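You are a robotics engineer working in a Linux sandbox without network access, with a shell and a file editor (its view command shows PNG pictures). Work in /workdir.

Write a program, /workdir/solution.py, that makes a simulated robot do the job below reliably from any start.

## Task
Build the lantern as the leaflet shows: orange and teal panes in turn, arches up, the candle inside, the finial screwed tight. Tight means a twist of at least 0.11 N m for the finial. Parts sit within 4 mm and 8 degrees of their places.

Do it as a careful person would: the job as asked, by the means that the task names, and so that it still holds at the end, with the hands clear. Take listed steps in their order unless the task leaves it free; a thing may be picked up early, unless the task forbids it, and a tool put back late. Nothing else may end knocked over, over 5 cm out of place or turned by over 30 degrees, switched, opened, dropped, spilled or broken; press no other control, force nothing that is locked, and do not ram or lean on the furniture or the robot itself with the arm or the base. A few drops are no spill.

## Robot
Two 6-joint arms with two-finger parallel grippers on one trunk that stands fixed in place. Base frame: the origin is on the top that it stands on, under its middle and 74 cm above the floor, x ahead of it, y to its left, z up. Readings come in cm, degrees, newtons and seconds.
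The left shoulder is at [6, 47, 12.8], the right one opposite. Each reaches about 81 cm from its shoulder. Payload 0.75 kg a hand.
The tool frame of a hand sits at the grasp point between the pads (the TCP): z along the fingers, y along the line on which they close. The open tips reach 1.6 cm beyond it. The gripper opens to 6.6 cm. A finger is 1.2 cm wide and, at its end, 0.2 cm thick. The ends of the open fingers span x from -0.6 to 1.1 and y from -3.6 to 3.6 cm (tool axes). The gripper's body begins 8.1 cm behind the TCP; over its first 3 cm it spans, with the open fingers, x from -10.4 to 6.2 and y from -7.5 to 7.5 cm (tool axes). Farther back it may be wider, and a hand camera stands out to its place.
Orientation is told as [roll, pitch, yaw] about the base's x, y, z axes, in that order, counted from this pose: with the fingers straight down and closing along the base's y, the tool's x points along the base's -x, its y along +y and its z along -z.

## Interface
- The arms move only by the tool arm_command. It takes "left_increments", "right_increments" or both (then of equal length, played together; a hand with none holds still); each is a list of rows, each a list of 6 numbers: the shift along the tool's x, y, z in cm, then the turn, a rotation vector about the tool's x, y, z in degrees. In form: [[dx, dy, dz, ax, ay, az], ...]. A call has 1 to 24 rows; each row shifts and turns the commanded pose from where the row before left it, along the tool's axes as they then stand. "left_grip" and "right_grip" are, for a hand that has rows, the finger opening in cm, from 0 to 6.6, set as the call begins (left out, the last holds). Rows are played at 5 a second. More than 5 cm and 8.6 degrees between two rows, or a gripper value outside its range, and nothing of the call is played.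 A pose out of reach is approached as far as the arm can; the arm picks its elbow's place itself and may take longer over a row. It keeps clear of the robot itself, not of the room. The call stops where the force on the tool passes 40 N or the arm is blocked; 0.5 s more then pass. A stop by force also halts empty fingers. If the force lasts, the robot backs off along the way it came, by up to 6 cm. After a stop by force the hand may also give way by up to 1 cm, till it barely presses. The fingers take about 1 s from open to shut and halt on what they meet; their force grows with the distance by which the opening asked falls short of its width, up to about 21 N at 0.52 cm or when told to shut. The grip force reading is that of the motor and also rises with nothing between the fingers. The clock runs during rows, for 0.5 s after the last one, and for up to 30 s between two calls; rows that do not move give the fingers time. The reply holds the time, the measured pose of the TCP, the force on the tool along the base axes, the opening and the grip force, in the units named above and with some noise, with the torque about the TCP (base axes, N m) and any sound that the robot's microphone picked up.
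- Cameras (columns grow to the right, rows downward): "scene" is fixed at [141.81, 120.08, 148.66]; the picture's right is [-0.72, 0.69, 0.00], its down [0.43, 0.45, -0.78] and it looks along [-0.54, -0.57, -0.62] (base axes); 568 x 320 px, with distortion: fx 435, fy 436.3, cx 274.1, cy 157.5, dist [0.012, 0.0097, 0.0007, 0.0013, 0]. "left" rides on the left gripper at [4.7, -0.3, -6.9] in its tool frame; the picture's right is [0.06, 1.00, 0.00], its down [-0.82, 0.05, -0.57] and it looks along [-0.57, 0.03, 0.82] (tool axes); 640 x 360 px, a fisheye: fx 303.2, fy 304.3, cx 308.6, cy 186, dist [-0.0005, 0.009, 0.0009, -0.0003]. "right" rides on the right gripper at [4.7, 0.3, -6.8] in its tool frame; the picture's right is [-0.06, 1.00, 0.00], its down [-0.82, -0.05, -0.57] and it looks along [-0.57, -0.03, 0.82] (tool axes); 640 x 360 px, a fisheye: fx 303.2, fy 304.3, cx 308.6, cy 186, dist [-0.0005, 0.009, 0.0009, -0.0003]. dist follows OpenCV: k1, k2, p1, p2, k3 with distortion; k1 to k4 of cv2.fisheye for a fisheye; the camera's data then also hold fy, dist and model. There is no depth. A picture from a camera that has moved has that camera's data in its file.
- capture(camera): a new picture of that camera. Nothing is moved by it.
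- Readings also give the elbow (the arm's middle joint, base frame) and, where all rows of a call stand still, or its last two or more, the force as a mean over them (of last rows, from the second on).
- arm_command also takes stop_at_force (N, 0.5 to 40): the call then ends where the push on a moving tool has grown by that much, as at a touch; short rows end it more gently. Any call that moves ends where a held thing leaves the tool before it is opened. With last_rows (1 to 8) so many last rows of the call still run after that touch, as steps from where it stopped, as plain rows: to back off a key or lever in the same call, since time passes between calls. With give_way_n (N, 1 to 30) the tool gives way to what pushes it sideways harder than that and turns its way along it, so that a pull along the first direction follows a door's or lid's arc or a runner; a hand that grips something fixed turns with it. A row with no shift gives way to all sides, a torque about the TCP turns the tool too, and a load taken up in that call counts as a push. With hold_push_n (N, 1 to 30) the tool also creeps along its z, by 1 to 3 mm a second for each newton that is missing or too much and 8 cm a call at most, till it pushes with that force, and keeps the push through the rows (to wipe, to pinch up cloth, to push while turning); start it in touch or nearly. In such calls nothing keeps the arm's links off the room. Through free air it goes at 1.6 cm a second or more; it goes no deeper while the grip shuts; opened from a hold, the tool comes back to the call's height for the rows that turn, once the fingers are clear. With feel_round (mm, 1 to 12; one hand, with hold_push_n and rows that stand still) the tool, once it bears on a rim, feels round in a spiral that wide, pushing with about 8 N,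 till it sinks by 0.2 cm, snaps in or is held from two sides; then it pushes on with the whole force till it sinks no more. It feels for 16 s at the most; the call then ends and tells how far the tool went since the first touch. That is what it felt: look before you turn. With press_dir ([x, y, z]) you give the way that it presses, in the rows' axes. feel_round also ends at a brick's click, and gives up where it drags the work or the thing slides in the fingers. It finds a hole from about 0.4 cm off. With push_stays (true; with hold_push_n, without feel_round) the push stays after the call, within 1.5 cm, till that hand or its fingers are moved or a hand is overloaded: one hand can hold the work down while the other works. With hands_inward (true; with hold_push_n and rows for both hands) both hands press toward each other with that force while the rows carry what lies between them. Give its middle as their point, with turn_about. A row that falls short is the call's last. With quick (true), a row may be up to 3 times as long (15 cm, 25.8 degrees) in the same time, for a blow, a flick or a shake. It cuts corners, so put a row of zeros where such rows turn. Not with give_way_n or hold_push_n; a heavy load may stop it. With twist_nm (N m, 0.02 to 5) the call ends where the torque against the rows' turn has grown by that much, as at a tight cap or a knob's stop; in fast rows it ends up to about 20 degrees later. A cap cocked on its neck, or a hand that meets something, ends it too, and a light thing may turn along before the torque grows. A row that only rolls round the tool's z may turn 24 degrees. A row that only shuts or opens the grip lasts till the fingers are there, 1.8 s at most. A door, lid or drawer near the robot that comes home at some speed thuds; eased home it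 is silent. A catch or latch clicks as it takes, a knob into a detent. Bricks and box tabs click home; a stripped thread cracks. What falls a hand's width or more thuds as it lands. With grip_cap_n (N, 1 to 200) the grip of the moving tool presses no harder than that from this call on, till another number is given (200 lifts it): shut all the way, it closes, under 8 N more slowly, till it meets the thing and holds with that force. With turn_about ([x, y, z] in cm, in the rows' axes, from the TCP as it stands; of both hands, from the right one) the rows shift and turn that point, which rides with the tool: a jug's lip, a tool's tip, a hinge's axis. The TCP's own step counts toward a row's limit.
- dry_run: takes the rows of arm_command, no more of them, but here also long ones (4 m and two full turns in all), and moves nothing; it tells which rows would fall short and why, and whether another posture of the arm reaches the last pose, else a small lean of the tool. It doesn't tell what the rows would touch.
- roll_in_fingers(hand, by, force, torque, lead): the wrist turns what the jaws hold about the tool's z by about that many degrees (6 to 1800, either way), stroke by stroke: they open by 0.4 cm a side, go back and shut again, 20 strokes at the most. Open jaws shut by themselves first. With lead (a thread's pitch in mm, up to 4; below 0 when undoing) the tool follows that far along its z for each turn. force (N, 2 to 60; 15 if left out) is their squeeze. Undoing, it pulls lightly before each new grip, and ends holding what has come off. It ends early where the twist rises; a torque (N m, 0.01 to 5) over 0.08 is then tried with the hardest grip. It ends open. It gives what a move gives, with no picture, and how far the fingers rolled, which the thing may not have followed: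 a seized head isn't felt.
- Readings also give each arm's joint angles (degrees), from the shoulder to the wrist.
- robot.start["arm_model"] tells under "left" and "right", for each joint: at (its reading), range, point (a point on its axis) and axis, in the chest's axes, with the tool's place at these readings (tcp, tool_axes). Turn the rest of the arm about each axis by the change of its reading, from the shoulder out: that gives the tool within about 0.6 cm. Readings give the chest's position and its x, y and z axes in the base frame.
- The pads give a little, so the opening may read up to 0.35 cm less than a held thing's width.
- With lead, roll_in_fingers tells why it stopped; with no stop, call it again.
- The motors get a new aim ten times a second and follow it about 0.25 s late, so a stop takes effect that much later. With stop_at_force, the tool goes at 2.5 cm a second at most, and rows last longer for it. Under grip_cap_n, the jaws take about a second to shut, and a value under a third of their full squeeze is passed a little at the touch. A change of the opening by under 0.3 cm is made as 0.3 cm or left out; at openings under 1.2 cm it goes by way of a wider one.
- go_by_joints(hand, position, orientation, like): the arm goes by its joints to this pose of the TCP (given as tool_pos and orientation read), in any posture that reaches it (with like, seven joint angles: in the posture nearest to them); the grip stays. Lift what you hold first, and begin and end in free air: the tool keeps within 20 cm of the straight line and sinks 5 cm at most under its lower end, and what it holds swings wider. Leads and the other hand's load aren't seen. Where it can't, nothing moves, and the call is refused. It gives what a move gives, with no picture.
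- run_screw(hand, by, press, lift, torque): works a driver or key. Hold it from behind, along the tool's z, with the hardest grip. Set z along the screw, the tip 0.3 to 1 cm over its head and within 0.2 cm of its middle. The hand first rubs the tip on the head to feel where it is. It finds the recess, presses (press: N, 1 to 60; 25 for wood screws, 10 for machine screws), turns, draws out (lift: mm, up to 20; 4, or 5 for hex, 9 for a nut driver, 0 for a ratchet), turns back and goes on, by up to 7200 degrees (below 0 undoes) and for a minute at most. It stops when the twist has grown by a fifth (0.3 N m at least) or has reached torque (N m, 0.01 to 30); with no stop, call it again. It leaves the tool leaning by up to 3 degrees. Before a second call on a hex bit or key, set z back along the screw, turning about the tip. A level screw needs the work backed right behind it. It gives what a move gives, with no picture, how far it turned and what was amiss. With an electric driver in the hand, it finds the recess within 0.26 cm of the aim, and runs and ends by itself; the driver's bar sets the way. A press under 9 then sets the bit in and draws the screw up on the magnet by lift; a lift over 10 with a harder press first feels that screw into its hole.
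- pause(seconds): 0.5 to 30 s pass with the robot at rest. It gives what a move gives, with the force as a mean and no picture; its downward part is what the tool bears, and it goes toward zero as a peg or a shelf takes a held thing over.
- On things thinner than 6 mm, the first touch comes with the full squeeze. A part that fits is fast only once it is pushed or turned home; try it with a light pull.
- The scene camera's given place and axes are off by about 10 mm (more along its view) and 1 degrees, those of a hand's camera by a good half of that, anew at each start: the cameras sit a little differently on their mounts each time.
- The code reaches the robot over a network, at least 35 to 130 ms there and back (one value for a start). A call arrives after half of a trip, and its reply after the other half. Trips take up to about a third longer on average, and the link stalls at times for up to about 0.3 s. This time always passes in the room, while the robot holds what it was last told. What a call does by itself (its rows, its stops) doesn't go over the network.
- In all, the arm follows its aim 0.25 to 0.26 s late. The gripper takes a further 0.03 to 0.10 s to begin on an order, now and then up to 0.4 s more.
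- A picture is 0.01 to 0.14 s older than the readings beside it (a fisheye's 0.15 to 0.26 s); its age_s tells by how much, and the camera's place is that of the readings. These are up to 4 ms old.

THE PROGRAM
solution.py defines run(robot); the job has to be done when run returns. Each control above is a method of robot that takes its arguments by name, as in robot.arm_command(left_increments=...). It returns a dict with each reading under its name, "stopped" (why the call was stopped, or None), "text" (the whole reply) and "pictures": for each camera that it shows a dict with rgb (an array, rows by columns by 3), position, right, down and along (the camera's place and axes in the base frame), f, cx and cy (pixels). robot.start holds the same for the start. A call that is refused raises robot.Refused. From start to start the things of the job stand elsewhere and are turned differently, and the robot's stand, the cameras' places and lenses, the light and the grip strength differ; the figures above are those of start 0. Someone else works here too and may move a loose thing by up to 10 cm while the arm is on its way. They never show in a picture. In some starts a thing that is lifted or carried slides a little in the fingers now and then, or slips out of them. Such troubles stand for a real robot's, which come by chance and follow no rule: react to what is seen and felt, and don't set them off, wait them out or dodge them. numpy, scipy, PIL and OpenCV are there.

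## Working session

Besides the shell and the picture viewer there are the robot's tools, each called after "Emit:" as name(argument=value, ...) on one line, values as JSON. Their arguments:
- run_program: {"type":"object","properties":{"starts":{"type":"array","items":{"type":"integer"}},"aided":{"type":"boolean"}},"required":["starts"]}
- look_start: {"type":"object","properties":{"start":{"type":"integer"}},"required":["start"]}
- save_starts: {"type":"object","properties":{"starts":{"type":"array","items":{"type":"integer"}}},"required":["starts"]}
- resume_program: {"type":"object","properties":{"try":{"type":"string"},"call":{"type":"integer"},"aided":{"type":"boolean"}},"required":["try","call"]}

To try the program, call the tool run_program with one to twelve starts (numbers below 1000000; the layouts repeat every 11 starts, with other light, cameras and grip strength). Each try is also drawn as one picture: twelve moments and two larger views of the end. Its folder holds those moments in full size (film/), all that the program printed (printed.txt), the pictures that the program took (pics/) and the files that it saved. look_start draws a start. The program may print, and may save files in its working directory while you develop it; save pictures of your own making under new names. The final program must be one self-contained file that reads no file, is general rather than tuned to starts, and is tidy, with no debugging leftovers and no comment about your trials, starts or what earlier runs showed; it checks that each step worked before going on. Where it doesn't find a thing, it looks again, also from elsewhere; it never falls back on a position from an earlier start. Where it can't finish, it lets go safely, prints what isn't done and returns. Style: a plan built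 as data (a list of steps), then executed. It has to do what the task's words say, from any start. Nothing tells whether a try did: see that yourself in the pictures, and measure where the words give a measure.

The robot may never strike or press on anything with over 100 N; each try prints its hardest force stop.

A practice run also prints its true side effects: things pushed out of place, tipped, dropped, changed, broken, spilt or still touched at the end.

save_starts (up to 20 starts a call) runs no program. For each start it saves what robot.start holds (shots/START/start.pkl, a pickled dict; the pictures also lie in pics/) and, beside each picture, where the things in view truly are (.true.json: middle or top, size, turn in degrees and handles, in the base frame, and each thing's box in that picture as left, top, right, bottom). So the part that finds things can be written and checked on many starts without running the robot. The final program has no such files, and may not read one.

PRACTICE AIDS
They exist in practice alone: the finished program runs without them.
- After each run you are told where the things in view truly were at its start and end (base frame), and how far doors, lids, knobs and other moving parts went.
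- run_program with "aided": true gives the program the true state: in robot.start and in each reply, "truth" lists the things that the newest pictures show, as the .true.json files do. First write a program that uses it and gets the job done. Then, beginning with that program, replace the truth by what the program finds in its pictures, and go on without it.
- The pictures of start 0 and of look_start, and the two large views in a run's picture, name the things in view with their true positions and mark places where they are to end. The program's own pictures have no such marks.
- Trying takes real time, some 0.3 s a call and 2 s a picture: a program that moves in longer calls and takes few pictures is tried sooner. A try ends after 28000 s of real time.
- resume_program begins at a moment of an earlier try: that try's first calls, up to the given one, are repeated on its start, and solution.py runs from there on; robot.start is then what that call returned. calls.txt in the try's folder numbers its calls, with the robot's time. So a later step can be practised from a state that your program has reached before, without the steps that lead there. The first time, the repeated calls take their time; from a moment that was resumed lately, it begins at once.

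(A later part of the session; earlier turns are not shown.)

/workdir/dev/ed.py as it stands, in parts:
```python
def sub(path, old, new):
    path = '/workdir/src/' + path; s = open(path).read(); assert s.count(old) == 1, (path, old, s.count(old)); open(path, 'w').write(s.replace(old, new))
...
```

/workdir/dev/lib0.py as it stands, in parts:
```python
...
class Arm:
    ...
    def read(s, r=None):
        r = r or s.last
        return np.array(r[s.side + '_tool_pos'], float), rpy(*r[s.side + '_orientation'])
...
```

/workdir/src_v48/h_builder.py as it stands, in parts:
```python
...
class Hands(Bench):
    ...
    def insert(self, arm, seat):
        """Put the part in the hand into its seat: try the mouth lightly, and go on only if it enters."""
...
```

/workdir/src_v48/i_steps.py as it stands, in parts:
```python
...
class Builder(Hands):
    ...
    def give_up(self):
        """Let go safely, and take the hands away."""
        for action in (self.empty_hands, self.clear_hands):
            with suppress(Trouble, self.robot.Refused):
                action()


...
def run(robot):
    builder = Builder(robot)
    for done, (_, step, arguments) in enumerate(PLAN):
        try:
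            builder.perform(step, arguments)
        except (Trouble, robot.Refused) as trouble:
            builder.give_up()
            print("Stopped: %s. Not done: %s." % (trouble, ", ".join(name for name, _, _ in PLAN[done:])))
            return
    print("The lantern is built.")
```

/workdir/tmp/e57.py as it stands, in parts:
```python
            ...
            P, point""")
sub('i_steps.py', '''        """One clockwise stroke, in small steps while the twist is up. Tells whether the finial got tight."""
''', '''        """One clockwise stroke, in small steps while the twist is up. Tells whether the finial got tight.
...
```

Emit:
run_program(starts=[316,317,319,320,327,328], aided=true)

```text
start 316: the program ran to its end; ended at 1352 s after 742 calls; force stops 0; side effects: none; picture: runs/056_start316/film.png
truly, at the start (base frame, cm): lantern base middle [18.8, -1.1, 1.3], turned 94.0 degrees; lantern post middle [21.2, -29.4, 7.1], turned 154.0 degrees; orange pane middle [29.2, 12.9, 5.9], turned -165.0 degrees; lantern post middle [23.4, -24.9, 7.1], turned 154.0 degrees; orange pane middle [28.3, 16.4, 5.9], turned -165.0 degrees; lantern post middle [25.6, -20.4, 7.1], turned 154.0 degrees; orange pane middle [27.3, 19.8, 5.9], turned -165.0 degrees; lantern post middle [16.7, -27.2, 7.1], turned 154.0 degrees; teal pane middle [26.4, 23.3, 5.9], turned -165.0 degrees; lantern post middle [18.9, -22.7, 7.1], turned 154.0 degrees; teal pane middle [25.5, 26.8, 5.9], turned -165.0 degrees; lantern post middle [21.1, -18.2, 7.1], turned 154.0 degrees; teal pane middle [24.6, 30.3, 5.9], turned -165.0 degrees; battery candle middle [0.9, -17.0, 3.9], turned 58.0 degrees; lantern roof middle [8.7, 24.2, 4.1], turned 74.0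 degrees; finial middle [5.9, -34.1, 1.9], turned 110.0 degrees
truly, at the end (base frame, cm): lantern base middle [17.2, 1.5, 1.3], turned 98.0 degrees; lantern post middle [12.1, -2.5, 7.3], turned -143.0 degrees; orange pane middle [19.3, 6.6, 8.0], turned 158.0 degrees; lantern post middle [11.2, 3.9, 7.3], turned 158.0 degrees; lantern post middle [16.2, 7.9, 7.3], turned -22.0 degrees; orange pane middle [20.5, -3.0, 8.0], turned -142.0 degrees; lantern post middle [18.1, -5.0, 7.3], turned 158.0 degrees; lantern post middle [23.2, -0.9, 7.3], turned -142.0 degrees; teal pane middle [15.0, -3.7, 8.0], turned 158.0 degrees; lantern post middle [22.3, 5.5, 7.3], turned 158.0 degrees; teal pane middle [22.7, 2.2, 8.0], turned 98.0 degrees; lantern roof middle [17.1, 1.4, 16.7], turned 99.0 degrees; finial middle [17.1, 1.4, 21.8], turned -55.0 degrees; pane rack middle [26.8, 21.7, 1.1], turned 105.0 degrees; post block middle [21.1, -23.9, 1.2], turned 64.0 degrees
DONE ["698  STOPPED stopped in row 2 (left hand): the force on the tool changed by as much as was asked; the commanded pose now lies on the row's line, as far along as the tool got"]

start 317: the program ran to its end; ended at 1336 s after 709 calls; force stops 0; side effects: none; picture: runs/056_start317/film.png
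truly, at the start (base frame, cm): lantern base middle [15.0, -5.7, 1.3], turned 92.0 degrees; lantern post middle [25.4, -36.9, 7.1], turned -149.0 degrees; orange pane middle [22.1, 10.9, 5.9], turned 161.0 degrees; lantern post middle [22.8, -32.6, 7.1], turned -149.0 degrees; orange pane middle [23.3, 14.3, 5.9], turned 161.0 degrees; lantern post middle [20.3, -28.3, 7.1], turned -149.0 degrees; orange pane middle [24.5, 17.7, 5.9], turned 161.0 degrees; lantern post middle [21.1, -39.5, 7.1], turned -149.0 degrees; teal pane middle [25.6, 21.1, 5.9], turned 161.0 degrees; lantern post middle [18.5, -35.2, 7.1], turned -149.0 degrees; teal pane middle [26.8, 24.5, 5.9], turned 161.0 degrees; lantern post middle [16.0, -30.9, 7.1], turned -149.0 degrees; teal pane middle [28.0, 27.9, 5.9], turned 161.0 degrees; battery candle middle [7.4, -24.5, 3.9], turned 98.0 degrees; lantern roof middle [7.7, 15.3, 4.1], turned 94.0 degrees; finial middle [2.2, -33.6, 1.9], turned 126.0 degrees
truly, at the end (base frame, cm): lantern base middle [16.9, 1.2, 1.3], turned 93.0 degrees; lantern post middle [11.2, 4.2, 7.3], turned -88.0 degrees; orange pane middle [19.6, 6.2, 8.0], turned 152.0 degrees; lantern post middle [22.4, 4.7, 7.3], turned -88.0 degrees; lantern post middle [16.6, 7.7, 7.3], turned -28.0 degrees; orange pane middle [19.9, -3.5, 8.0], turned -148.0 degrees; lantern post middle [17.2, -5.2, 7.3], turned -88.0 degrees; teal pane middle [14.0, 6.0, 8.0], turned 32.0 degrees; lantern post middle [11.5, -2.2, 7.3], turned -148.0 degrees; teal pane middle [14.3, -3.7, 8.0], turned 152.0 degrees; lantern post middle [22.7, -1.7, 7.3], turned -148.0 degrees; teal pane middle [22.5, 1.4, 8.0], turned 92.0 degrees; lantern roof middle [16.9, 1.2, 16.7], turned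 92.0 degrees; finial middle [16.9, 1.2, 21.8], turned -135.0 degrees; post block middle [20.7, -33.9, 1.2], turned 121.0 degrees; pane rack middle [25.1, 19.4, 1.1], turned 71.0 degrees
DONE ["543  STOPPED stopped in row 4 (right hand): the force on the tool changed by as much as was asked; the commanded pose now lies on the row's line, as far along as the tool got"]

start 319: the program ran to its end; ended at 1395 s after 768 calls; force stops 0; side effects: none; picture: runs/056_start319/film.png
truly, at the start (base frame, cm): lantern base middle [18.3, -3.8, 1.3], turned 104.0 degrees; lantern post middle [28.2, -33.6, 7.1], turned 161.0 degrees; orange pane middle [28.2, 15.8, 5.9], turned -173.0 degrees; lantern post middle [29.9, -28.9, 7.1], turned 161.0 degrees; orange pane middle [27.8, 19.4, 5.9], turned -173.0 degrees; lantern post middle [31.5, -24.1, 7.1], turned 161.0 degrees; orange pane middle [27.4, 23.0, 5.9], turned -173.0 degrees; lantern post middle [23.5, -31.9, 7.1], turned 161.0 degrees; teal pane middle [26.9, 26.5, 5.9], turned -173.0 degrees; lantern post middle [25.2, -27.2, 7.1], turned 161.0 degrees; teal pane middle [26.5, 30.1, 5.9], turned -173.0 degrees; lantern post middle [26.8, -22.5, 7.1], turned 161.0 degrees; teal pane middle [26.0, 33.7, 5.9], turned -173.0 degrees; battery candle middle [11.3, -20.9, 3.9], turned 87.0 degrees; lantern roof middle [5.7, 22.6, 4.1], turned 88.0 degrees; finial middle [16.6, -33.1, 1.9], turned 88.0 degrees
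truly, at the end (base frame, cm): lantern base middle [17.7, 1.0, 1.3], turned 105.0 degrees; lantern post middle [13.1, -3.5, 7.3], turned -136.0 degrees; orange pane middle [19.2, 6.4, 8.0], turned 164.0 degrees; lantern post middle [16.0, 7.3, 7.3], turned 104.0 degrees; orange pane middle [21.6, -3.0, 8.0], turned -136.0 degrees; lantern post middle [19.3, -5.3, 7.3], turned 164.0 degrees; lantern post middle [23.9, -0.7, 7.3], turned -136.0 degrees; teal pane middle [16.1, -4.4, 8.0], turned -16.0 degrees; lantern post middle [22.3, 5.6, 7.3], turned 164.0 degrees; teal pane middle [23.1, 2.4, 8.0], turned 104.0 degrees; lantern roof middle [17.6, 0.9, 16.7], turned 104.0 degrees; finial middle [17.6, 0.9, 21.8], turned -61.0 degrees; post block middle [27.4, -28.1, 1.2], turned 71.0 degrees; pane rack middle [27.0, 25.1, 1.1], turned 97.0 degrees
DONE []

start 320: the program ran to its end; ended at 1301 s after 724 calls; force stops 0; side effects: none; picture: runs/056_start320/film.png
truly, at the start (base frame, cm): lantern base middle [17.4, -2.2, 1.3], turned 56.0 degrees; lantern post middle [26.9, -30.1, 7.1], turned 169.0 degrees; orange pane middle [32.2, 17.7, 5.9], turned -160.0 degrees; lantern post middle [27.8, -25.2, 7.1], turned 169.0 degrees; orange pane middle [31.0, 21.1, 5.9], turned -160.0 degrees; lantern post middle [28.8, -20.3, 7.1], turned 169.0 degrees; orange pane middle [29.7, 24.5, 5.9], turned -160.0 degrees; lantern post middle [22.0, -29.1, 7.1], turned 169.0 degrees; teal pane middle [28.5, 27.9, 5.9], turned -160.0 degrees; lantern post middle [22.9, -24.2, 7.1], turned 169.0 degrees; teal pane middle [27.2, 31.2, 5.9], turned -160.0 degrees; lantern post middle [23.9, -19.3, 7.1], turned 169.0 degrees; teal pane middle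 [26.0, 34.6, 5.9], turned -160.0 degrees; battery candle middle [12.6, -24.4, 3.9], turned 126.0 degrees; lantern roof middle [2.8, 20.0, 4.1], turned 93.0 degrees; finial middle [3.3, -29.1, 1.9], turned 62.0 degrees
truly, at the end (base frame, cm): lantern base middle [17.4, 1.5, 1.3], turned 56.0 degrees; lantern post middle [20.3, -4.3, 7.3], turned 176.0 degrees; orange pane middle [17.8, 7.1, 8.0], turned 177.0 degrees; lantern post middle [23.9, 1.1, 7.3], turned -124.0 degrees; lantern post middle [21.0, 6.9, 7.3], turned 57.0 degrees; orange pane middle [22.0, -1.7, 8.0], turned 56.0 degrees; lantern post middle [13.8, -3.9, 7.3], turned -124.0 degrees; lantern post middle [11.0, 1.9, 7.3], turned 175.0 degrees; teal pane middle [17.0, -4.1, 8.0], turned -4.0 degrees; lantern post middle [14.6, 7.3, 7.3], turned 116.0 degrees; teal pane middle [22.5, 3.9, 8.0], turned 116.0 degrees; lantern roof middle [17.4, 1.4, 16.7], turned 117.0 degrees; finial middle [17.4, 1.4, 21.8], turned -172.0 degrees; pane rack middle [29.0, 26.4, 1.1], turned 110.0 degrees; post block middle [25.4, -24.7, 1.2], turned 79.0 degrees
DONE []

start 327: the program ran to its end; ended at 1465 s after 884 calls; force stops 0; side effects: none; picture: runs/056_start327/film.png
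truly, at the start (base frame, cm): lantern base middle [18.8, -1.0, 1.3], turned 94.0 degrees; lantern post middle [21.2, -29.3, 7.1], turned 154.0 degrees; orange pane middle [29.2, 12.9, 5.9], turned -165.0 degrees; lantern post middle [23.4, -24.8, 7.1], turned 154.0 degrees; orange pane middle [28.3, 16.4, 5.9], turned -165.0 degrees; lantern post middle [25.6, -20.3, 7.1], turned 154.0 degrees; orange pane middle [27.3, 19.8, 5.9], turned -165.0 degrees; lantern post middle [16.7, -27.2, 7.1], turned 154.0 degrees; teal pane middle [26.4, 23.3, 5.9], turned -165.0 degrees; lantern post middle [18.9, -22.7, 7.1], turned 154.0 degrees; teal pane middle [25.5, 26.8, 5.9], turned -165.0 degrees; lantern post middle [21.1, -18.2, 7.1], turned 154.0 degrees; teal pane middle [24.6, 30.3, 5.9], turned -165.0 degrees; battery candle middle [0.9, -17.0, 3.9], turned 58.0 degrees; lantern roof middle [8.7, 24.2, 4.1], turned 74.0 degrees; finial middle [5.9, -34.1, 1.9], turned 110.0 degrees
truly, at the end (base frame, cm): lantern base middle [17.4, 1.7, 1.3], turned 95.0 degrees; lantern post middle [12.1, -2.0, 7.3], turned -145.0 degrees; orange pane middle [19.9, 6.7, 8.0], turned 155.0 degrees; lantern post middle [11.5, 4.4, 7.3], turned -85.0 degrees; lantern post middle [16.8, 8.2, 7.3], turned -25.0 degrees; orange pane middle [20.6, -2.9, 8.0], turned 35.0 degrees; lantern post middle [18.0, -4.8, 7.3], turned 155.0 degrees; lantern post middle [23.3, -1.0, 7.3], turned -145.0 degrees; teal pane middle [15.0, -3.3, 8.0], turned -25.0 degrees; lantern post middle [22.7, 5.4, 7.3], turned 155.0 degrees; teal pane middle [23.0, 2.1, 8.0], turned 95.0 degrees; lantern roof middle [17.4, 1.6, 16.7], turned 95.0 degrees; finial middle [17.4, 1.6, 21.8], turned -61.0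 degrees; pane rack middle [26.7, 21.9, 1.1], turned 105.0 degrees; post block middle [21.1, -23.8, 1.2], turned 64.0 degrees
DONE []

start 328: the program ran to its end; ended at 1296 s after 711 calls; force stops 0; side effects: none; picture: runs/056_start328/film.png
truly, at the start (base frame, cm): lantern base middle [15.0, -5.7, 1.3], turned 92.0 degrees; lantern post middle [25.4, -36.9, 7.1], turned -149.0 degrees; orange pane middle [22.1, 10.9, 5.9], turned 161.0 degrees; lantern post middle [22.8, -32.6, 7.1], turned -149.0 degrees; orange pane middle [23.3, 14.3, 5.9], turned 161.0 degrees; lantern post middle [20.3, -28.3, 7.1], turned -149.0 degrees; orange pane middle [24.5, 17.7, 5.9], turned 161.0 degrees; lantern post middle [21.1, -39.5, 7.1], turned -149.0 degrees; teal pane middle [25.6, 21.1, 5.9], turned 161.0 degrees; lantern post middle [18.5, -35.2, 7.1], turned -149.0 degrees; teal pane middle [26.8, 24.5, 5.9], turned 161.0 degrees; lantern post middle [16.0, -30.9, 7.1], turned -149.0 degrees; teal pane middle [28.0, 27.9, 5.9], turned 161.0 degrees; battery candle middle [7.4, -24.5, 3.9], turned 98.0 degrees; lantern roof middle [7.7, 15.3, 4.1], turned 94.0 degrees; finial middle [2.2, -33.6, 1.9], turned 126.0 degrees
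truly, at the end (base frame, cm): lantern base middle [16.7, 1.0, 1.3], turned 94.0 degrees; lantern post middle [10.9, 3.9, 7.3], turned -86.0 degrees; orange pane middle [19.2, 6.0, 8.0], turned 154.0 degrees; lantern post middle [22.1, 4.7, 7.3], turned -86.0 degrees; lantern post middle [16.3, 7.5, 7.3], turned -26.0 degrees; orange pane middle [19.8, -3.6, 8.0], turned -146.0 degrees; lantern post middle [17.1, -5.4, 7.3], turned -86.0 degrees; lantern post middle [11.3, -2.6, 7.3], turned -146.0 degrees; teal pane middle [14.2, -4.0, 8.0], turned 153.0 degrees; lantern post middle [22.5, -1.8, 7.3], turned -146.0 degrees; teal pane middle [22.3, 1.4, 8.0], turned 93.0 degrees; lantern roof middle [16.6, 1.0, 16.7], turned 94.0 degrees; finial middle [16.6, 1.0, 21.8], turned -147.0 degrees; post block middle [20.7, -33.9, 1.2], turned 121.0 degrees; pane rack middle [25.1, 19.5, 1.1], turned 71.0 degrees
DONE ["552  STOPPED stopped in row 4 (right hand): the force on the tool changed by as much as was asked; the commanded pose now lies on the row's line, as far along as the tool got"]
```

```bash
cd /workdir && python tmp/t54.py '056*' | cut -c1-200; grep -h "tight\|TROUBLE\|MISSED\| error" runs/056*/notes.txt | cut -c1-140
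```

```text
056_start316 stud 0.71 dz stroke [-0.04 -0.1  -0.1  -0.1  -0.1  -0.09 -0.05] open [ 0.01 -0.38  0.01 -0.01 -0.37  0.04 -0.01]
056_start317 stud 0.7 dz stroke [-0.1  -0.12 -0.16 -0.14 -0.13 -0.12 -0.13] open [-0.01 -0.01 -0.02 -0.01 -0.01 -0.03 -0.14]
056_start319 stud 0.73 dz stroke [-0.07 -0.11 -0.1  -0.07 -0.16 -0.15 -0.09] open [-0.01 -0.01  0.   -0.23 -0.01 -0.1  -0.01]
056_start320 stud 0.67 dz stroke [-0.08 -0.18 -0.1  -0.19 -0.12 -0.07 -0.11] open [-0.02 -0.01 -0.37  0.    0.01 -0.04 -0.05]
056_start327 stud 0.73 dz stroke [ 0.   -0.09 -0.08 -0.09 -0.15 -0.13 -0.17] open [-0.01  0.02 -0.2  -0.06 -0.15 -0.01 -0.01]
056_start328 stud 0.72 dz stroke [-0.13 -0.1  -0.17 -0.1  -0.1  -0.21 -0.13] open [ 0.   -0.03 -0.01  0.01 -0.01  0.01  0.  ]
42
mean [ 0.06 -0.03 -0.11 -0.02  0.02 -0.02 -0.01 -0.   -0.05  2.41  3.58  2.16  6.33]
std [0.07 0.06 0.04 0.03 0.04 0.02 0.03 0.04 0.1  4.22 4.7  5.35 0.47]
max [ 0.24  0.12  0.    0.03  0.12  0.03  0.05  0.11  0.04 11.7  13.4  13.3   7.  ]
min [ -0.12  -0.15  -0.21  -0.1   -0.09  -0.07  -0.1   -0.19  -0.38  -3.9   -9.6  -10.5    6.  ]
first [ 0.06 -0.1  -0.07 -0.03  0.   -0.01 -0.02  0.01 -0.01  9.75  3.35 -2.88  6.33] [0.05 0.03 0.04 0.03 0.02 0.03 0.03 0.02 0.01 1.   3.68 5.38 0.47]
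680  tight 7 -86.0
693  error [ 0.13  0.1   0.13 -0.04  0.33 -7.13] False
710  error [ 0.11  0.07  0.13  0.03  0.41 -7.24] False
736  error [-0.03  0.1  -0.11 -0.09 -0.04  0.43] False
666  tight 7 -100.0
679  error [ 0.05 -0.05  0.09  0.1   0.09 -5.55] False
703  error [ 0.01  0.12 -0.09  0.17 -0.5  -0.64] False
728  tight 7 -91.0
740  error [ 0.09 -0.04  0.08  0.1   0.28 -5.79] False
762  error [-0.08  0.03 -0.   -0.11  0.12 -0.14] False
683  tight 7 -62.0
695  error [ 0.09 -0.01  0.07  0.23  0.69 -6.08] False
718  error [-0.04 -0.02 -0.18  0.03 -0.04  0.14] False
844  tight 7 -74.0
857  error [ 0.09  0.03  0.09  0.16 -0.06 -6.56] False
878  error [ 0.02 -0.04 -0.06  0.1  -0.11 -0.19] False
666  tight 7 -61.0
679  error [ 0.31  0.    0.   -0.27  0.09 -0.21] False
705  error [-0.06 -0.02 -0.09 -0.28  0.21 -0.03] False
```

View /workdir/runs/056_start316/film.png

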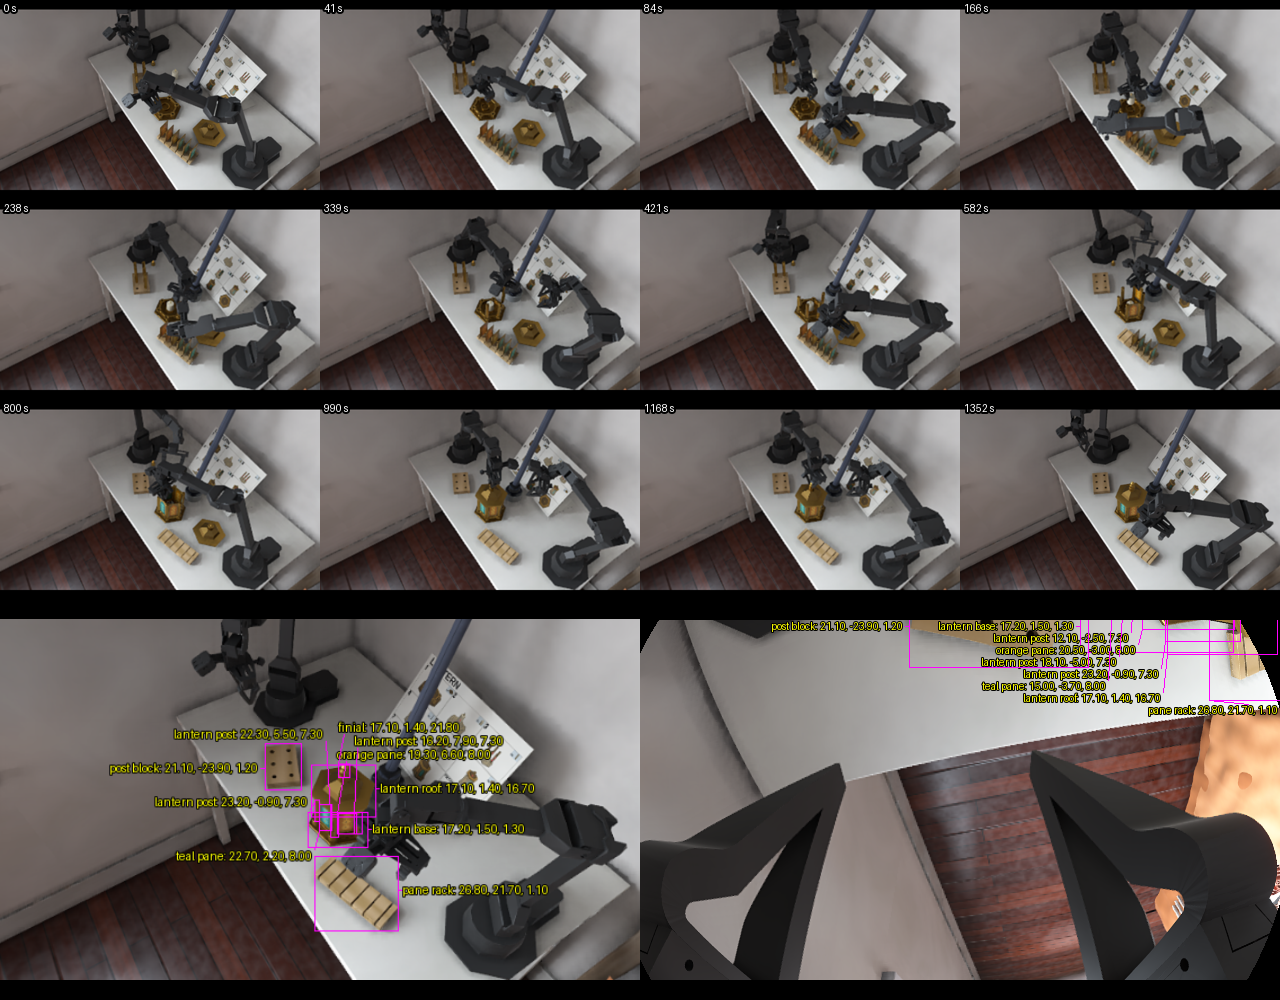

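```bash
cd /workdir && for r in 046 047 048 052 053 056; do echo -n "$r: "; grep -h " tight " runs/${r}_*/notes.txt | awk '{printf "%s/%s ", $3,$4}'; echo; done; python - <<'E'
import re,glob
import numpy as np
for f in sorted(glob.glob('runs/056*/notes.txt'))+sorted(glob.glob('runs/052*/notes.txt')):
    L=open(f).read().split('\n')
    i=max(k for k,l in enumerate(L) if ' rises' in l)
    idle=float(L[i].split()[2])
    v=[]
    for l in L[i+1:]:
        p=l.split()
        if 'tight' in l: break
        v.append((float(p[1]),float(p[2])-idle))
    v=np.array(v)
    n=len(v)
    print(f[5:17],'idle',idle,'n',n,'from',v[0,0],'to',v[-1,0],'means',[round(v[k:k+6,1].mean(),2) for k in range(n%6,n,6)][-10:])
E
```

```text
046: 7/-79.0 7/-27.0 7/-63.0 7/-70.0 7/-52.0 7/-51.0 
047: 7/-66.0 7/-59.0 7/-41.0 7/-98.0 7/-62.0 7/-79.0 
048: 7/-60.0 7/-44.0 7/-81.0 7/-43.0 7/-46.0 
052: 7/-87.0 7/-88.0 7/-72.0 7/-68.0 7/-73.0 7/-75.0 
053: 7/-52.0 7/-51.0 7/-66.0 7/-50.0 
056: 7/-86.0 7/-100.0 7/-91.0 7/-62.0 7/-74.0 7/-61.0 
056_start316 idle 0.05 n 19 from -100.3 to -86.8 means [np.float64(0.11), np.float64(0.14), np.float64(0.18)]
056_start317 idle 0.04 n 20 from -115.5 to -101.2 means [np.float64(0.08), np.float64(0.14), np.float64(0.17)]
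056_start319 idle 0.05 n 18 from -105.8 to -93.3 means [np.float64(0.09), np.float64(0.13), np.float64(0.18)]
056_start320 idle 0.03 n 28 from -84.7 to -64.1 means [np.float64(0.08), np.float64(0.12), np.float64(0.13), np.float64(0.18)]
056_start327 idle 0.04 n 28 from -96.4 to -76.1 means [np.float64(0.1), np.float64(0.15), np.float64(0.16), np.float64(0.18)]
056_start328 idle 0.03 n 16 from -73.9 to -62.4 means [np.float64(0.13), np.float64(0.18)]
052_start306 idle 0.05 n 26 from -108.1 to -89.0 means [np.float64(0.08), np.float64(0.1), np.float64(0.16), np.float64(0.18)]
052_start307 idle 0.04 n 16 from -100.7 to -89.7 means [np.float64(0.12), np.float64(0.17)]
052_start308 idle 0.04 n 15 from -84.1 to -74.3 means [np.float64(0.14), np.float64(0.18)]
052_start309 idle 0.05 n 15 from -79.8 to -69.5 means [np.float64(0.12), np.float64(0.17)]
052_start311 idle 0.04 n 23 from 90.9 to 74.1 means [np.float64(0.1), np.float64(0.13), np.float64(0.17)]
052_start314 idle 0.04 n 21 from -91.3 to -76.3 means [np.float64(0.1), np.float64(0.13), np.float64(0.17)]
```

```bash
cd /workdir && cat dev/main.py dev/log.py src/a_dev.py dev/final.py && cat src/_head.txt && sed -n 1,40p src/a_geom.py
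```

```text
def main(robot):
    b = Builder(robot); go_on(b, 0)
def go_on(b, first):
    CUR[1:] = [b]
    for k, (name, step, args) in list(enumerate(PLAN))[first:]:
        note('--', name)
        try: b.perform(step, args)
        except Trouble: note(traceback.format_exc()); b.give_up(); raise
        b.step = k; save(b, name)
    print('DONE', [n for n in NOTES if 'TROUBLE' in n or 'STOPPED' in n and 'torque' not in n])


# ---- development harness ----
import pickle, copy, traceback, time
np.set_printoptions(suppress=True, precision=2, linewidth=170)
LOG = dict(calls=[], views=[], states=[])
class Proxy:
    def __init__(s, robot, first=0): s._r, s.n, s.last = robot, first, robot.start; s.start, s.Refused = robot.start, robot.Refused
    def __getattr__(s, name):
        def call(**kw):
            r = getattr(s._r, name)(**kw); s.n += 1
            LOG['calls'].append((s.n, name, kw, {k: v for k, v in r.items() if k != 'pictures'}))
            s.last = r
            if r.get('stopped'): note('  STOPPED', r['stopped'])
            odd = [l for l in r['text'].split('\n') if l and not l.startswith(('left_', 'right_', 'time', 'chest', 'truth', 'left joints', 'right joints'))]
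            if odd and name != 'capture': LOG.setdefault('odd', []).append((s.n, odd))
            return r
        return call
_init, _fit = View.__init__, fit_pose
def _init2(self, picture, arm):
    _init(self, picture, arm)
    self.rec = dict(n=getattr(arm.robot, 'n', 0), side=arm.side, q=self.q, width=self.width, errors=arm.errors.copy(), eye=arm.eye.copy(), fits=[], shoulder=arm.shoulder,
                    pic={k: v for k, v in picture.items() if k != 'rgb'}, truth=getattr(arm.robot, 'last', {}).get('truth'))
    self.rec['load'] = arm.load and (arm.load.kind.name, arm.load.held.copy())
    LOG['views'].append(self.rec)
def fit_pose(views, shape, T, *a, **k):
    f = _fit(views, shape, T, *a, **k)
    name = [n for n, s in globals().items() if s is shape]
    for v in views: v.rec['fits'].append((name[0] if name else None, inverse(v.camera) @ f.pose, f.share, f.count))
    return f
View.__init__ = _init2
def dump(): pickle.dump(LOG, open('log.pkl', 'wb')); open('notes.txt', 'w').write('\n'.join(NOTES) + '\n')
def note(*words): NOTES.append(('%d' % CUR[0].n) + ' '.join(str(w) for w in words))
CUR = []; EMPTY = Shape()
vnote = note
def vdebug(views, shape, T, fit, blockers):
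  for view in views: view.rec['debug'] = dict(hand=view.hand, shape=dict(shape.__dict__), T=T, pose=fit.pose, share=fit.share, blockers=[b.astype(np.float32) for b in blockers], lantern=(CUR[1].base.pose, {k: ([n for n, g in globals().items() if g is s][0], t) for k, (s, t) in CUR[1].base.parts.items()}))
def _plain(o, memo):
    if isinstance(o, (Arm, Thing, Builder)):
        if id(o) not in memo:
            memo[id(o)] = d = {'__cls': type(o).__name__}; d.update({k: _plain(v, memo) for k, v in o.__dict__.items()})
        return memo[id(o)]
    if isinstance(o, Proxy): return '__robot'
    if isinstance(o, (Shape, Kind)): return '__g' + ([n for n, g in globals().items() if g is o] + ['EMPTY'])[0]
    if isinstance(o, (list, tuple)): return type(o)(_plain(x, memo) for x in o)
    if isinstance(o, dict): return {k: _plain(v, memo) for k, v in o.items() if k != 'pictures'}
    if isinstance(o, View): return None
    return o
def _rich(o, memo, robot):
    if isinstance(o, dict) and '__cls' in o:
        if id(o) not in memo:
            c = globals()[o['__cls']]; memo[id(o)] = x = c.__new__(c); x.__dict__.update({k: _rich(v, memo, robot) for k, v in o.items() if k != '__cls'})
        return memo[id(o)]
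    if isinstance(o, str) and o == '__robot': return robot
    if isinstance(o, str) and o.startswith('__g'): return globals()[o[3:]]
    if isinstance(o, (list, tuple)): return type(o)(_rich(x, memo, robot) for x in o)
    if isinstance(o, dict): return {k: _rich(v, memo, robot) for k, v in o.items()}
    return o
def save(b, tag):
    LOG['states'].append((b.robot.n, tag, pickle.dumps(_plain(b, {})))); NOTES.append('== state %d %s t=%.0f' % (b.robot.n, tag, max(a.reply['time'] for a in b.arms)))
def restore(robot, run, n, start='*'):
    import glob
    S = pickle.load(open(glob.glob('/workdir/runs/%03d_start%s/log.pkl' % (run, start))[0], 'rb'))['states']; robot.n = n
    return _rich(pickle.loads([s for s in S if s[0] == n][-1][2]), {}, robot)
def truth(b, name, near=99):
    return [(t['centre'], t['yaw'], t['tilt'], t['foot_top_z']) for t in b.robot.last.get('truth', []) if name in t['name'] and abs(t['centre'][1]) < near]
def extra(arm): return [l for l in arm.reply['text'].split('\n') if not l.startswith(('left_', 'right_', 'time', 'chest', 'left joints', 'right joints'))]
def run(robot):
    robot = Proxy(robot); CUR[:] = [robot]; LOG['start'] = dict(robot.start, pictures={k: {a: c for a, c in p.items() if a != 'rgb'} for k, p in robot.start['pictures'].items()})
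    try: main(robot)
    except Exception: note(traceback.format_exc()); print([n for n in NOTES if '--' in n[:6]][-1:], traceback.format_exc()[-260:])
    finally: dump()
note_why = []
NOTES = []
def note(*words): NOTES.append(' '.join(str(w) for w in words))
def vnote(*words): pass
def vdebug(*a): pass
def tilt_of(T): return np.degrees(np.arccos(np.clip(T[2, 2], -1, 1)))
"""build the tidy single file: python dev/final.py [out]"""
import ast, glob, re, sys, collections
head = open('/workdir/src/_head.txt').read()
text = head + ''.join(open(f).read().rstrip('\n') + '\n\n\n' for f in sorted(glob.glob('/workdir/src/[a-y]_*.py')) if 'a_dev' not in f)
drop = set()
for n in ast.walk(ast.parse(text)):
    if isinstance(n, ast.Expr) and isinstance(n.value, ast.Call) and getattr(n.value.func, 'id', '') in ('note', 'vnote', 'vdebug'):
        drop |= set(range(n.lineno, n.end_lineno + 1))
text = ''.join(l for i, l in enumerate(text.splitlines(True), 1) if i not in drop)
text = re.sub(r'\n{4,}', '\n\n\n', text).rstrip('\n') + '\n'
tree = ast.parse(text)
used = collections.Counter([n.id for n in ast.walk(tree) if isinstance(n, ast.Name) and isinstance(n.ctx, ast.Load)] + [n.attr for n in ast.walk(tree) if isinstance(n, ast.Attribute) and isinstance(n.ctx, ast.Load)])
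for n in ast.walk(tree):
    if isinstance(n, (ast.FunctionDef, ast.ClassDef)) and not used[n.name] and not n.name.startswith('__') and n.name != 'run': print('unused def', n.name)
    if isinstance(n, (ast.Import, ast.ImportFrom)):
        for a in n.names:
            if not used[a.asname or a.name]: print('unused import', a.name)
    if isinstance(n, ast.Attribute) and isinstance(n.ctx, ast.Store) and not used[n.attr]: print('unused attr', n.attr)
    if isinstance(n, ast.FunctionDef):
        loads = {m.id for m in ast.walk(n) if isinstance(m, ast.Name) and isinstance(m.ctx, ast.Load)}
        for m in ast.walk(n):
            if isinstance(m, ast.Name) and isinstance(m.ctx, ast.Store) and m.id not in loads and m.id not in ('_', 'attempt'): print('unused local', n.name, m.id)
            if isinstance(m, ast.arg) and m.arg not in loads and m.arg != 'self': print('unused arg', n.name, m.arg)
for n in tree.body:
    for m in ast.walk(n) if isinstance(n, ast.Assign) else ():
        if isinstance(m, ast.Name) and isinstance(m.ctx, ast.Store) and not used[m.id]: print('unused global', m.id)
print(len(text.splitlines()), 'lines; longest', max(map(len, text.splitlines())), '; over 125:', sum(len(l) > 125 for l in text.splitlines()))
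assert not re.search(r'truth|note\(|pickle|open\(', text)
open(sys.argv[1] if len(sys.argv) > 1 else '/workdir/solution.py', 'w').write(text)
"""Build the lantern: candle, posts, orange and teal panes in turn, roof, and the finial screwed tight.

Everything is found by fitting the parts' shapes to the edges in the hand cameras' pictures. While one
hand puts a part in, the other watches from the side. The steps are listed in PLAN at the end.
"""
import heapq
import re
from contextlib import suppress
from dataclasses import dataclass, replace
from itertools import product

import cv2
import numpy as np
from scipy.optimize import least_squares
from scipy.spatial import ConvexHull
from scipy.spatial.transform import Rotation

# ----------------------------------------------------------------------------
# Poses: 4 x 4 matrices, centimetres and degrees
# ----------------------------------------------------------------------------


class Trouble(Exception):
    """A step did not work."""


class Blocked(Trouble):
    """An arm has met something on its way."""


class Dropped(Trouble):
    """A part has left the fingers and is not where it belongs."""

    def __init__(self, load):
        super().__init__("the %s has left the hand and is not in its place" % load.kind.name)
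        self.load = load


def turn(axis, degrees):
    c, s = np.cos(np.radians(degrees)), np.sin(np.radians(degrees))
    i, j = (axis + 1) % 3, (axis + 2) % 3
    T = np.eye(4)
    T[i, i], T[i, j], T[j, i], T[j, j] = c, -s, s, c
    return T
```

```bash
cd /workdir && python - <<'E'
import sys; sys.path.insert(0,'dev')
from ed import *
sub('i_steps.py', "        except (Trouble, robot.Refused) as trouble:\n            builder.give_up()", "        except Exception as trouble:       # whatever ends the job, let go safely\n            builder.give_up()")
E
dev/build.sh; tail -12 src/i_steps.py
```

```text
def run(robot):
    builder = Builder(robot)
    for done, (_, step, arguments) in enumerate(PLAN):
        try:
            builder.perform(step, arguments)
        except Exception as trouble:       # whatever ends the job, let go safely
            builder.give_up()
            print("Stopped: %s. Not done: %s." % (trouble, ", ".join(name for name, _, _ in PLAN[done:])))
            return
    print("The lantern is built.")
```

Emit:
run_program(starts=[321,322,323,324,325,326], aided=true)

```text
start 321: the program ran to its end; ended at 1313 s after 718 calls; force stops 0; side effects: none; picture: runs/057_start321/film.png
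truly, at the start (base frame, cm): lantern base middle [14.7, -7.2, 1.3], turned 86.0 degrees; lantern post middle [26.0, -33.0, 7.1], turned 151.0 degrees; orange pane middle [24.3, 11.5, 5.9], turned 158.0 degrees; lantern post middle [28.4, -28.7, 7.1], turned 151.0 degrees; orange pane middle [25.7, 14.8, 5.9], turned 158.0 degrees; lantern post middle [30.9, -24.3, 7.1], turned 151.0 degrees; orange pane middle [27.0, 18.1, 5.9], turned 158.0 degrees; lantern post middle [21.6, -30.6, 7.1], turned 151.0 degrees; teal pane middle [28.4, 21.5, 5.9], turned 158.0 degrees; lantern post middle [24.1, -26.2, 7.1], turned 151.0 degrees; teal pane middle [29.7, 24.8, 5.9], turned 158.0 degrees; lantern post middle [26.5, -21.9, 7.1], turned 151.0 degrees; teal pane middle [31.0, 28.2, 5.9], turned 158.0 degrees; battery candle middle [-1.7, -14.9, 3.9], turned 78.0 degrees; lantern roof middle [2.3, 24.1, 4.1], turned 77.0 degrees; finial middle [4.9, -30.7, 1.9], turned 99.0 degrees
truly, at the end (base frame, cm): lantern base middle [16.7, 1.0, 1.3], turned 101.0 degrees; lantern post middle [11.9, -3.3, 7.3], turned -139.0 degrees; orange pane middle [18.6, 6.3, 8.0], turned 161.0 degrees; lantern post middle [15.4, 7.3, 7.3], turned -19.0 degrees; orange pane middle [20.4, -3.3, 8.0], turned 41.0 degrees; lantern post middle [18.0, -5.4, 7.3], turned 162.0 degrees; lantern post middle [22.9, -1.1, 7.3], turned -138.0 degrees; teal pane middle [14.9, -4.3, 8.0], turned 161.0 degrees; lantern post middle [21.6, 5.3, 7.3], turned 162.0 degrees; teal pane middle [22.2, 2.0, 8.0], turned 101.0 degrees; lantern roof middle [16.6, 0.9, 16.7], turned 161.0 degrees; finial middle [16.6, 0.9, 21.8], turned -115.0 degrees; post block middle [26.2, -27.5, 1.2], turned 61.0 degrees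; pane rack middle [27.7, 19.8, 1.1], turned 68.0 degrees
DONE ["568  STOPPED stopped in row 4 (right hand): the force on the tool changed by as much as was asked; the commanded pose now lies on the row's line, as far along as the tool got"]

start 322: the program ran to its end; ended at 1379 s after 761 calls; force stops 0; side effects: none; picture: runs/057_start322/film.png
truly, at the start (base frame, cm): lantern base middle [15.0, 4.0, 1.3], turned -89.0 degrees; lantern post middle [3.9, 28.4, 7.1], turned 17.0 degrees; orange pane middle [4.3, -9.8, 5.9], turned -14.0 degrees; lantern post middle [5.4, 23.6, 7.1], turned 17.0 degrees; orange pane middle [3.4, -13.3, 5.9], turned -14.0 degrees; lantern post middle [6.8, 18.9, 7.1], turned 17.0 degrees; orange pane middle [2.6, -16.8, 5.9], turned -14.0 degrees; lantern post middle [8.7, 29.9, 7.1], turned 17.0 degrees; teal pane middle [1.7, -20.2, 5.9], turned -14.0 degrees; lantern post middle [10.2, 25.1, 7.1], turned 17.0 degrees; teal pane middle [0.8, -23.7, 5.9], turned -14.0 degrees; lantern post middle [11.6, 20.3, 7.1], turned 17.0 degrees; teal pane middle [-0.1, -27.2, 5.9], turned -14.0 degrees; battery candle middle [26.6, 23.1, 3.9], turned -78.0 degrees; lantern roof middle [30.1, -23.0, 4.1], turned -69.0 degrees; finial middle [33.1, 26.0, 1.9], turned -107.0 degrees
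truly, at the end (base frame, cm): lantern base middle [16.6, -1.5, 1.3], turned -105.0 degrees; lantern post middle [12.1, 3.0, 7.3], turned 135.0 degrees; orange pane middle [20.7, 2.4, 8.0], turned -45.0 degrees; lantern post middle [10.4, -3.2, 7.3], turned 75.0 degrees; orange pane middle [11.3, -0.1, 8.0], turned -105.0 degrees; lantern post middle [15.0, -7.8, 7.3], turned -105.0 degrees; orange pane middle [18.0, -6.9, 8.0], turned -165.0 degrees; lantern post middle [18.3, 4.7, 7.3], turned 75.0 degrees; teal pane middle [15.2, 3.9, 8.0], turned -166.0 degrees; lantern post middle [22.9, 0.1, 7.3], turned 15.0 degrees; teal pane middle [12.6, -5.5, 8.0], turned -46.0 degrees; lantern post middle [21.2, -6.1, 7.3], turned -45.0 degrees; teal pane middle [22.0, -3.1, 8.0], turned -104.0 degrees; lantern roof middle [16.6, -1.6, 16.7], turned -45.0 degrees; finial middle [16.6, -1.6, 21.8], turned 14.0 degrees; post block middle [7.8, 24.4, 1.2], turned -73.0 degrees
DONE []

start 323: the program ran to its end; ended at 1375 s after 726 calls; force stops 0; side effects: none; picture: runs/057_start323/film.png
truly, at the start (base frame, cm): lantern base middle [19.5, 3.9, 1.3], turned -113.0 degrees; lantern post middle [6.3, 30.7, 7.1], turned -7.0 degrees; orange pane middle [2.7, -10.3, 5.9], turned -7.0 degrees; lantern post middle [5.6, 25.7, 7.1], turned -7.0 degrees; orange pane middle [2.3, -13.9, 5.9], turned -7.0 degrees; lantern post middle [5.0, 20.8, 7.1], turned -7.0 degrees; orange pane middle [1.8, -17.4, 5.9], turned -7.0 degrees; lantern post middle [11.2, 30.1, 7.1], turned -7.0 degrees; teal pane middle [1.3, -21.0, 5.9], turned -7.0 degrees; lantern post middle [10.6, 25.1, 7.1], turned -7.0 degrees; teal pane middle [0.9, -24.6,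 5.9], turned -7.0 degrees; lantern post middle [10.0, 20.1, 7.1], turned -7.0 degrees; teal pane middle [0.4, -28.2, 5.9], turned -7.0 degrees; battery candle middle [19.7, 26.3, 3.9], turned -114.0 degrees; lantern roof middle [21.1, -26.4, 4.1], turned -100.0 degrees; finial middle [30.4, 29.3, 1.9], turned -112.0 degrees
truly, at the end (base frame, cm): lantern base middle [17.0, -1.4, 1.3], turned -112.0 degrees; lantern post middle [12.9, 3.7, 7.3], turned 8.0 degrees; orange pane middle [21.4, 2.1, 8.0], turned -52.0 degrees; lantern post middle [10.5, -2.3, 7.3], turned 68.0 degrees; orange pane middle [11.8, 0.6, 8.0], turned -112.0 degrees; lantern post middle [14.6, -7.4, 7.3], turned 8.0 degrees; orange pane middle [17.7, -6.9, 8.0], turned -172.0 degrees; lantern post middle [19.4, 4.6, 7.3], turned -52.0 degrees; teal pane middle [16.1, 4.2, 8.0], turned 7.0 degrees; lantern post middle [23.4, -0.5, 7.3], turned -112.0 degrees; teal pane middle [12.5, -4.8, 8.0], turned 128.0 degrees; lantern post middle [21.0, -6.5, 7.3], turned -172.0 degrees; teal pane middle [22.1, -3.6, 8.0], turned 69.0 degrees; lantern roof middle [16.9, -1.5, 16.7], turned -52.0 degrees; finial middle [16.9, -1.5, 21.8], turned 9.0 degrees; post block middle [8.2, 25.5, 1.2], turned -97.0 degrees
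DONE []

start 324: the program ran to its end; ended at 1419 s after 747 calls; force stops 0; side effects: none; picture: runs/057_start324/film.png
truly, at the start (base frame, cm): lantern base middle [17.7, 3.1, 1.3], turned -123.0 degrees; lantern post middle [2.1, 32.4, 7.1], turned -6.0 degrees; orange pane middle [4.8, -15.0, 5.9], turned -12.0 degrees; lantern post middle [1.6, 27.4, 7.1], turned -6.0 degrees; orange pane middle [4.1, -18.6, 5.9], turned -12.0 degrees; lantern post middle [1.1, 22.4, 7.1], turned -6.0 degrees; orange pane middle [3.3, -22.1, 5.9], turned -12.0 degrees; lantern post middle [7.1, 31.9, 7.1], turned -6.0 degrees; teal pane middle [2.6, -25.6, 5.9], turned -12.0 degrees; lantern post middle [6.6, 26.9, 7.1], turned -6.0 degrees; teal pane middle [1.8, -29.1, 5.9], turned -12.0 degrees; lantern post middle [6.1, 21.9, 7.1], turned -6.0 degrees; teal pane middle [1.1, -32.6, 5.9], turned -12.0 degrees; battery candle middle [30.8, 23.3, 3.9], turned -96.0 degrees; lantern roof middle [23.0, -20.0, 4.1], turned -82.0 degrees; finial middle [13.6, 33.4, 1.9], turned -66.0 degrees
truly, at the end (base frame, cm): lantern base middle [16.8, -1.3, 1.3], turned -109.0 degrees; lantern post middle [12.6, 3.6, 7.3], turned 11.0 degrees; orange pane middle [15.8, 4.2, 8.0], turned 11.0 degrees; lantern post middle [10.5, -2.6, 7.3], turned 71.0 degrees; orange pane middle [12.6, -4.9, 8.0], turned -49.0 degrees; lantern post middle [14.7, -7.4, 7.3], turned 11.0 degrees; orange pane middle [22.1, -3.1, 8.0], turned 71.0 degrees; lantern post middle [18.9, 4.8, 7.3], turned 72.0 degrees; teal pane middle [11.6, 0.5, 8.0], turned 71.0 degrees; lantern post middle [23.2, 0.0, 7.3], turned -109.0 degrees; teal pane middle [17.9, -6.8, 8.0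], turned -169.0 degrees; lantern post middle [21.1, -6.2, 7.3], turned -169.0 degrees; teal pane middle [21.1, 2.3, 8.0], turned 132.0 degrees; lantern roof middle [16.9, -1.4, 16.7], turned -49.0 degrees; finial middle [16.9, -1.4, 21.8], turned 24.0 degrees; post block middle [4.2, 27.2, 1.2], turned -96.0 degrees
DONE ["567  STOPPED stopped in row 4 (left hand): the force on the tool changed by as much as was asked; the commanded pose now lies on the row's line, as far along as the tool got"]

start 325: the program ran to its end; ended at 1348 s after 748 calls; force stops 0; side effects: none; picture: runs/057_start325/film.png
truly, at the start (base frame, cm): lantern base middle [15.9, -3.9, 1.3], turned 75.0 degrees; lantern post middle [23.1, -33.7, 7.1], turned 164.0 degrees; orange pane middle [19.7, 10.2, 5.9], turned 179.0 degrees; lantern post middle [24.5, -28.8, 7.1], turned 164.0 degrees; orange pane middle [19.8, 13.8, 5.9], turned 179.0 degrees; lantern post middle [25.8, -24.0, 7.1], turned 164.0 degrees; orange pane middle [19.8, 17.4, 5.9], turned 179.0 degrees; lantern post middle [18.3, -32.3, 7.1], turned 164.0 degrees; teal pane middle [19.9, 21.0, 5.9], turned 179.0 degrees; lantern post middle [19.7, -27.5, 7.1], turned 164.0 degrees; teal pane middle [19.9, 24.6, 5.9], turned 179.0 degrees; lantern post middle [21.0, -22.7, 7.1], turned 164.0 degrees; teal pane middle [20.0, 28.2, 5.9], turned 179.0 degrees; battery candle middle [11.0, -25.3, 3.9], turned 58.0 degrees; lantern roof middle [5.4, 21.7, 4.1], turned 93.0 degrees; post block middle [22.1, -28.2, 1.2], turned 74.0 degrees
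truly, at the end (base frame, cm): lantern base middle [16.2, -0.8, 1.3], turned 103.0 degrees; lantern post middle [11.5, -5.2, 7.3], turned -137.0 degrees; orange pane middle [17.9, 4.6, 8.0], turned 163.0 degrees; lantern post middle [14.7, 5.5, 7.3], turned -137.0 degrees; orange pane middle [20.1, -4.8, 8.0], turned -138.0 degrees; lantern post middle [17.8, -7.1, 7.3], turned 163.0 degrees; lantern post middle [22.5, -2.6, 7.3], turned -137.0 degrees; teal pane middle [14.6, -6.1, 8.0], turned 163.0 degrees; lantern post middle [21.0, 3.7, 7.3], turned 163.0 degrees; teal pane middle [21.7, 0.5, 8.0], turned 103.0 degrees; lantern roof middle [16.3, -0.7, 16.7], turned 103.0 degrees; finial middle [16.3, -0.7, 21.8], turned -142.0 degrees; post block middle [22.0, -28.3, 1.2], turned 74.0 degrees; pane rack middle [19.8, 19.6, 1.1], turned 89.0 degrees
DONE []

start 326: the program ran to its end; ended at 1331 s after 720 calls; force stops 0; side effects: none; picture: runs/057_start326/film.png
truly, at the start (base frame, cm): lantern base middle [18.4, 3.3, 1.3], turned 116.0 degrees; lantern post middle [24.1, -27.8, 7.1], turned 151.0 degrees; orange pane middle [27.8, 20.4, 5.9], turned 166.0 degrees; lantern post middle [26.5, -23.4, 7.1], turned 151.0 degrees; orange pane middle [28.6, 23.9, 5.9], turned 166.0 degrees; lantern post middle [28.9, -19.0, 7.1], turned 151.0 degrees; orange pane middle [29.4, 27.4, 5.9], turned 166.0 degrees; lantern post middle [19.7, -25.4, 7.1], turned 151.0 degrees; teal pane middle [30.3, 30.9, 5.9], turned 166.0 degrees; lantern post middle [22.1, -21.0, 7.1], turned 151.0 degrees; teal pane middle [31.1, 34.4, 5.9], turned 166.0 degrees; lantern post middle [24.5, -16.6, 7.1], turned 151.0 degrees; teal pane middle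 [32.0, 37.9, 5.9], turned 166.0 degrees; battery candle middle [-2.1, -8.1, 3.9], turned 99.0 degrees; lantern roof middle [5.9, 26.2, 4.1], turned 92.0 degrees; finial middle [3.1, -15.4, 1.9], turned 108.0 degrees
truly, at the end (base frame, cm): lantern base middle [18.1, 2.0, 1.3], turned 115.0 degrees; lantern post middle [20.8, -3.9, 7.3], turned 175.0 degrees; orange pane middle [23.2, 4.2, 8.0], turned 114.0 degrees; lantern post middle [24.5, 1.4, 7.3], turned -125.0 degrees; lantern post middle [21.8, 7.3, 7.3], turned 55.0 degrees; orange pane middle [17.6, -3.6, 8.0], turned 175.0 degrees; lantern post middle [14.3, -3.3, 7.3], turned -125.0 degrees; teal pane middle [18.6, 7.5, 8.0], turned 174.0 degrees; lantern post middle [15.4, 7.9, 7.3], turned 114.0 degrees; teal pane middle [22.6, -1.3, 8.0], turned 55.0 degrees; lantern roof middle [18.1, 2.0, 16.7], turned 115.0 degrees; finial middle [18.1, 2.0, 21.8], turned -125.0 degrees; pane rack middle [29.9, 29.1, 1.1], turned 76.0 degrees; post block middle [24.2, -22.3, 1.2], turned 61.0 degrees
DONE []
```

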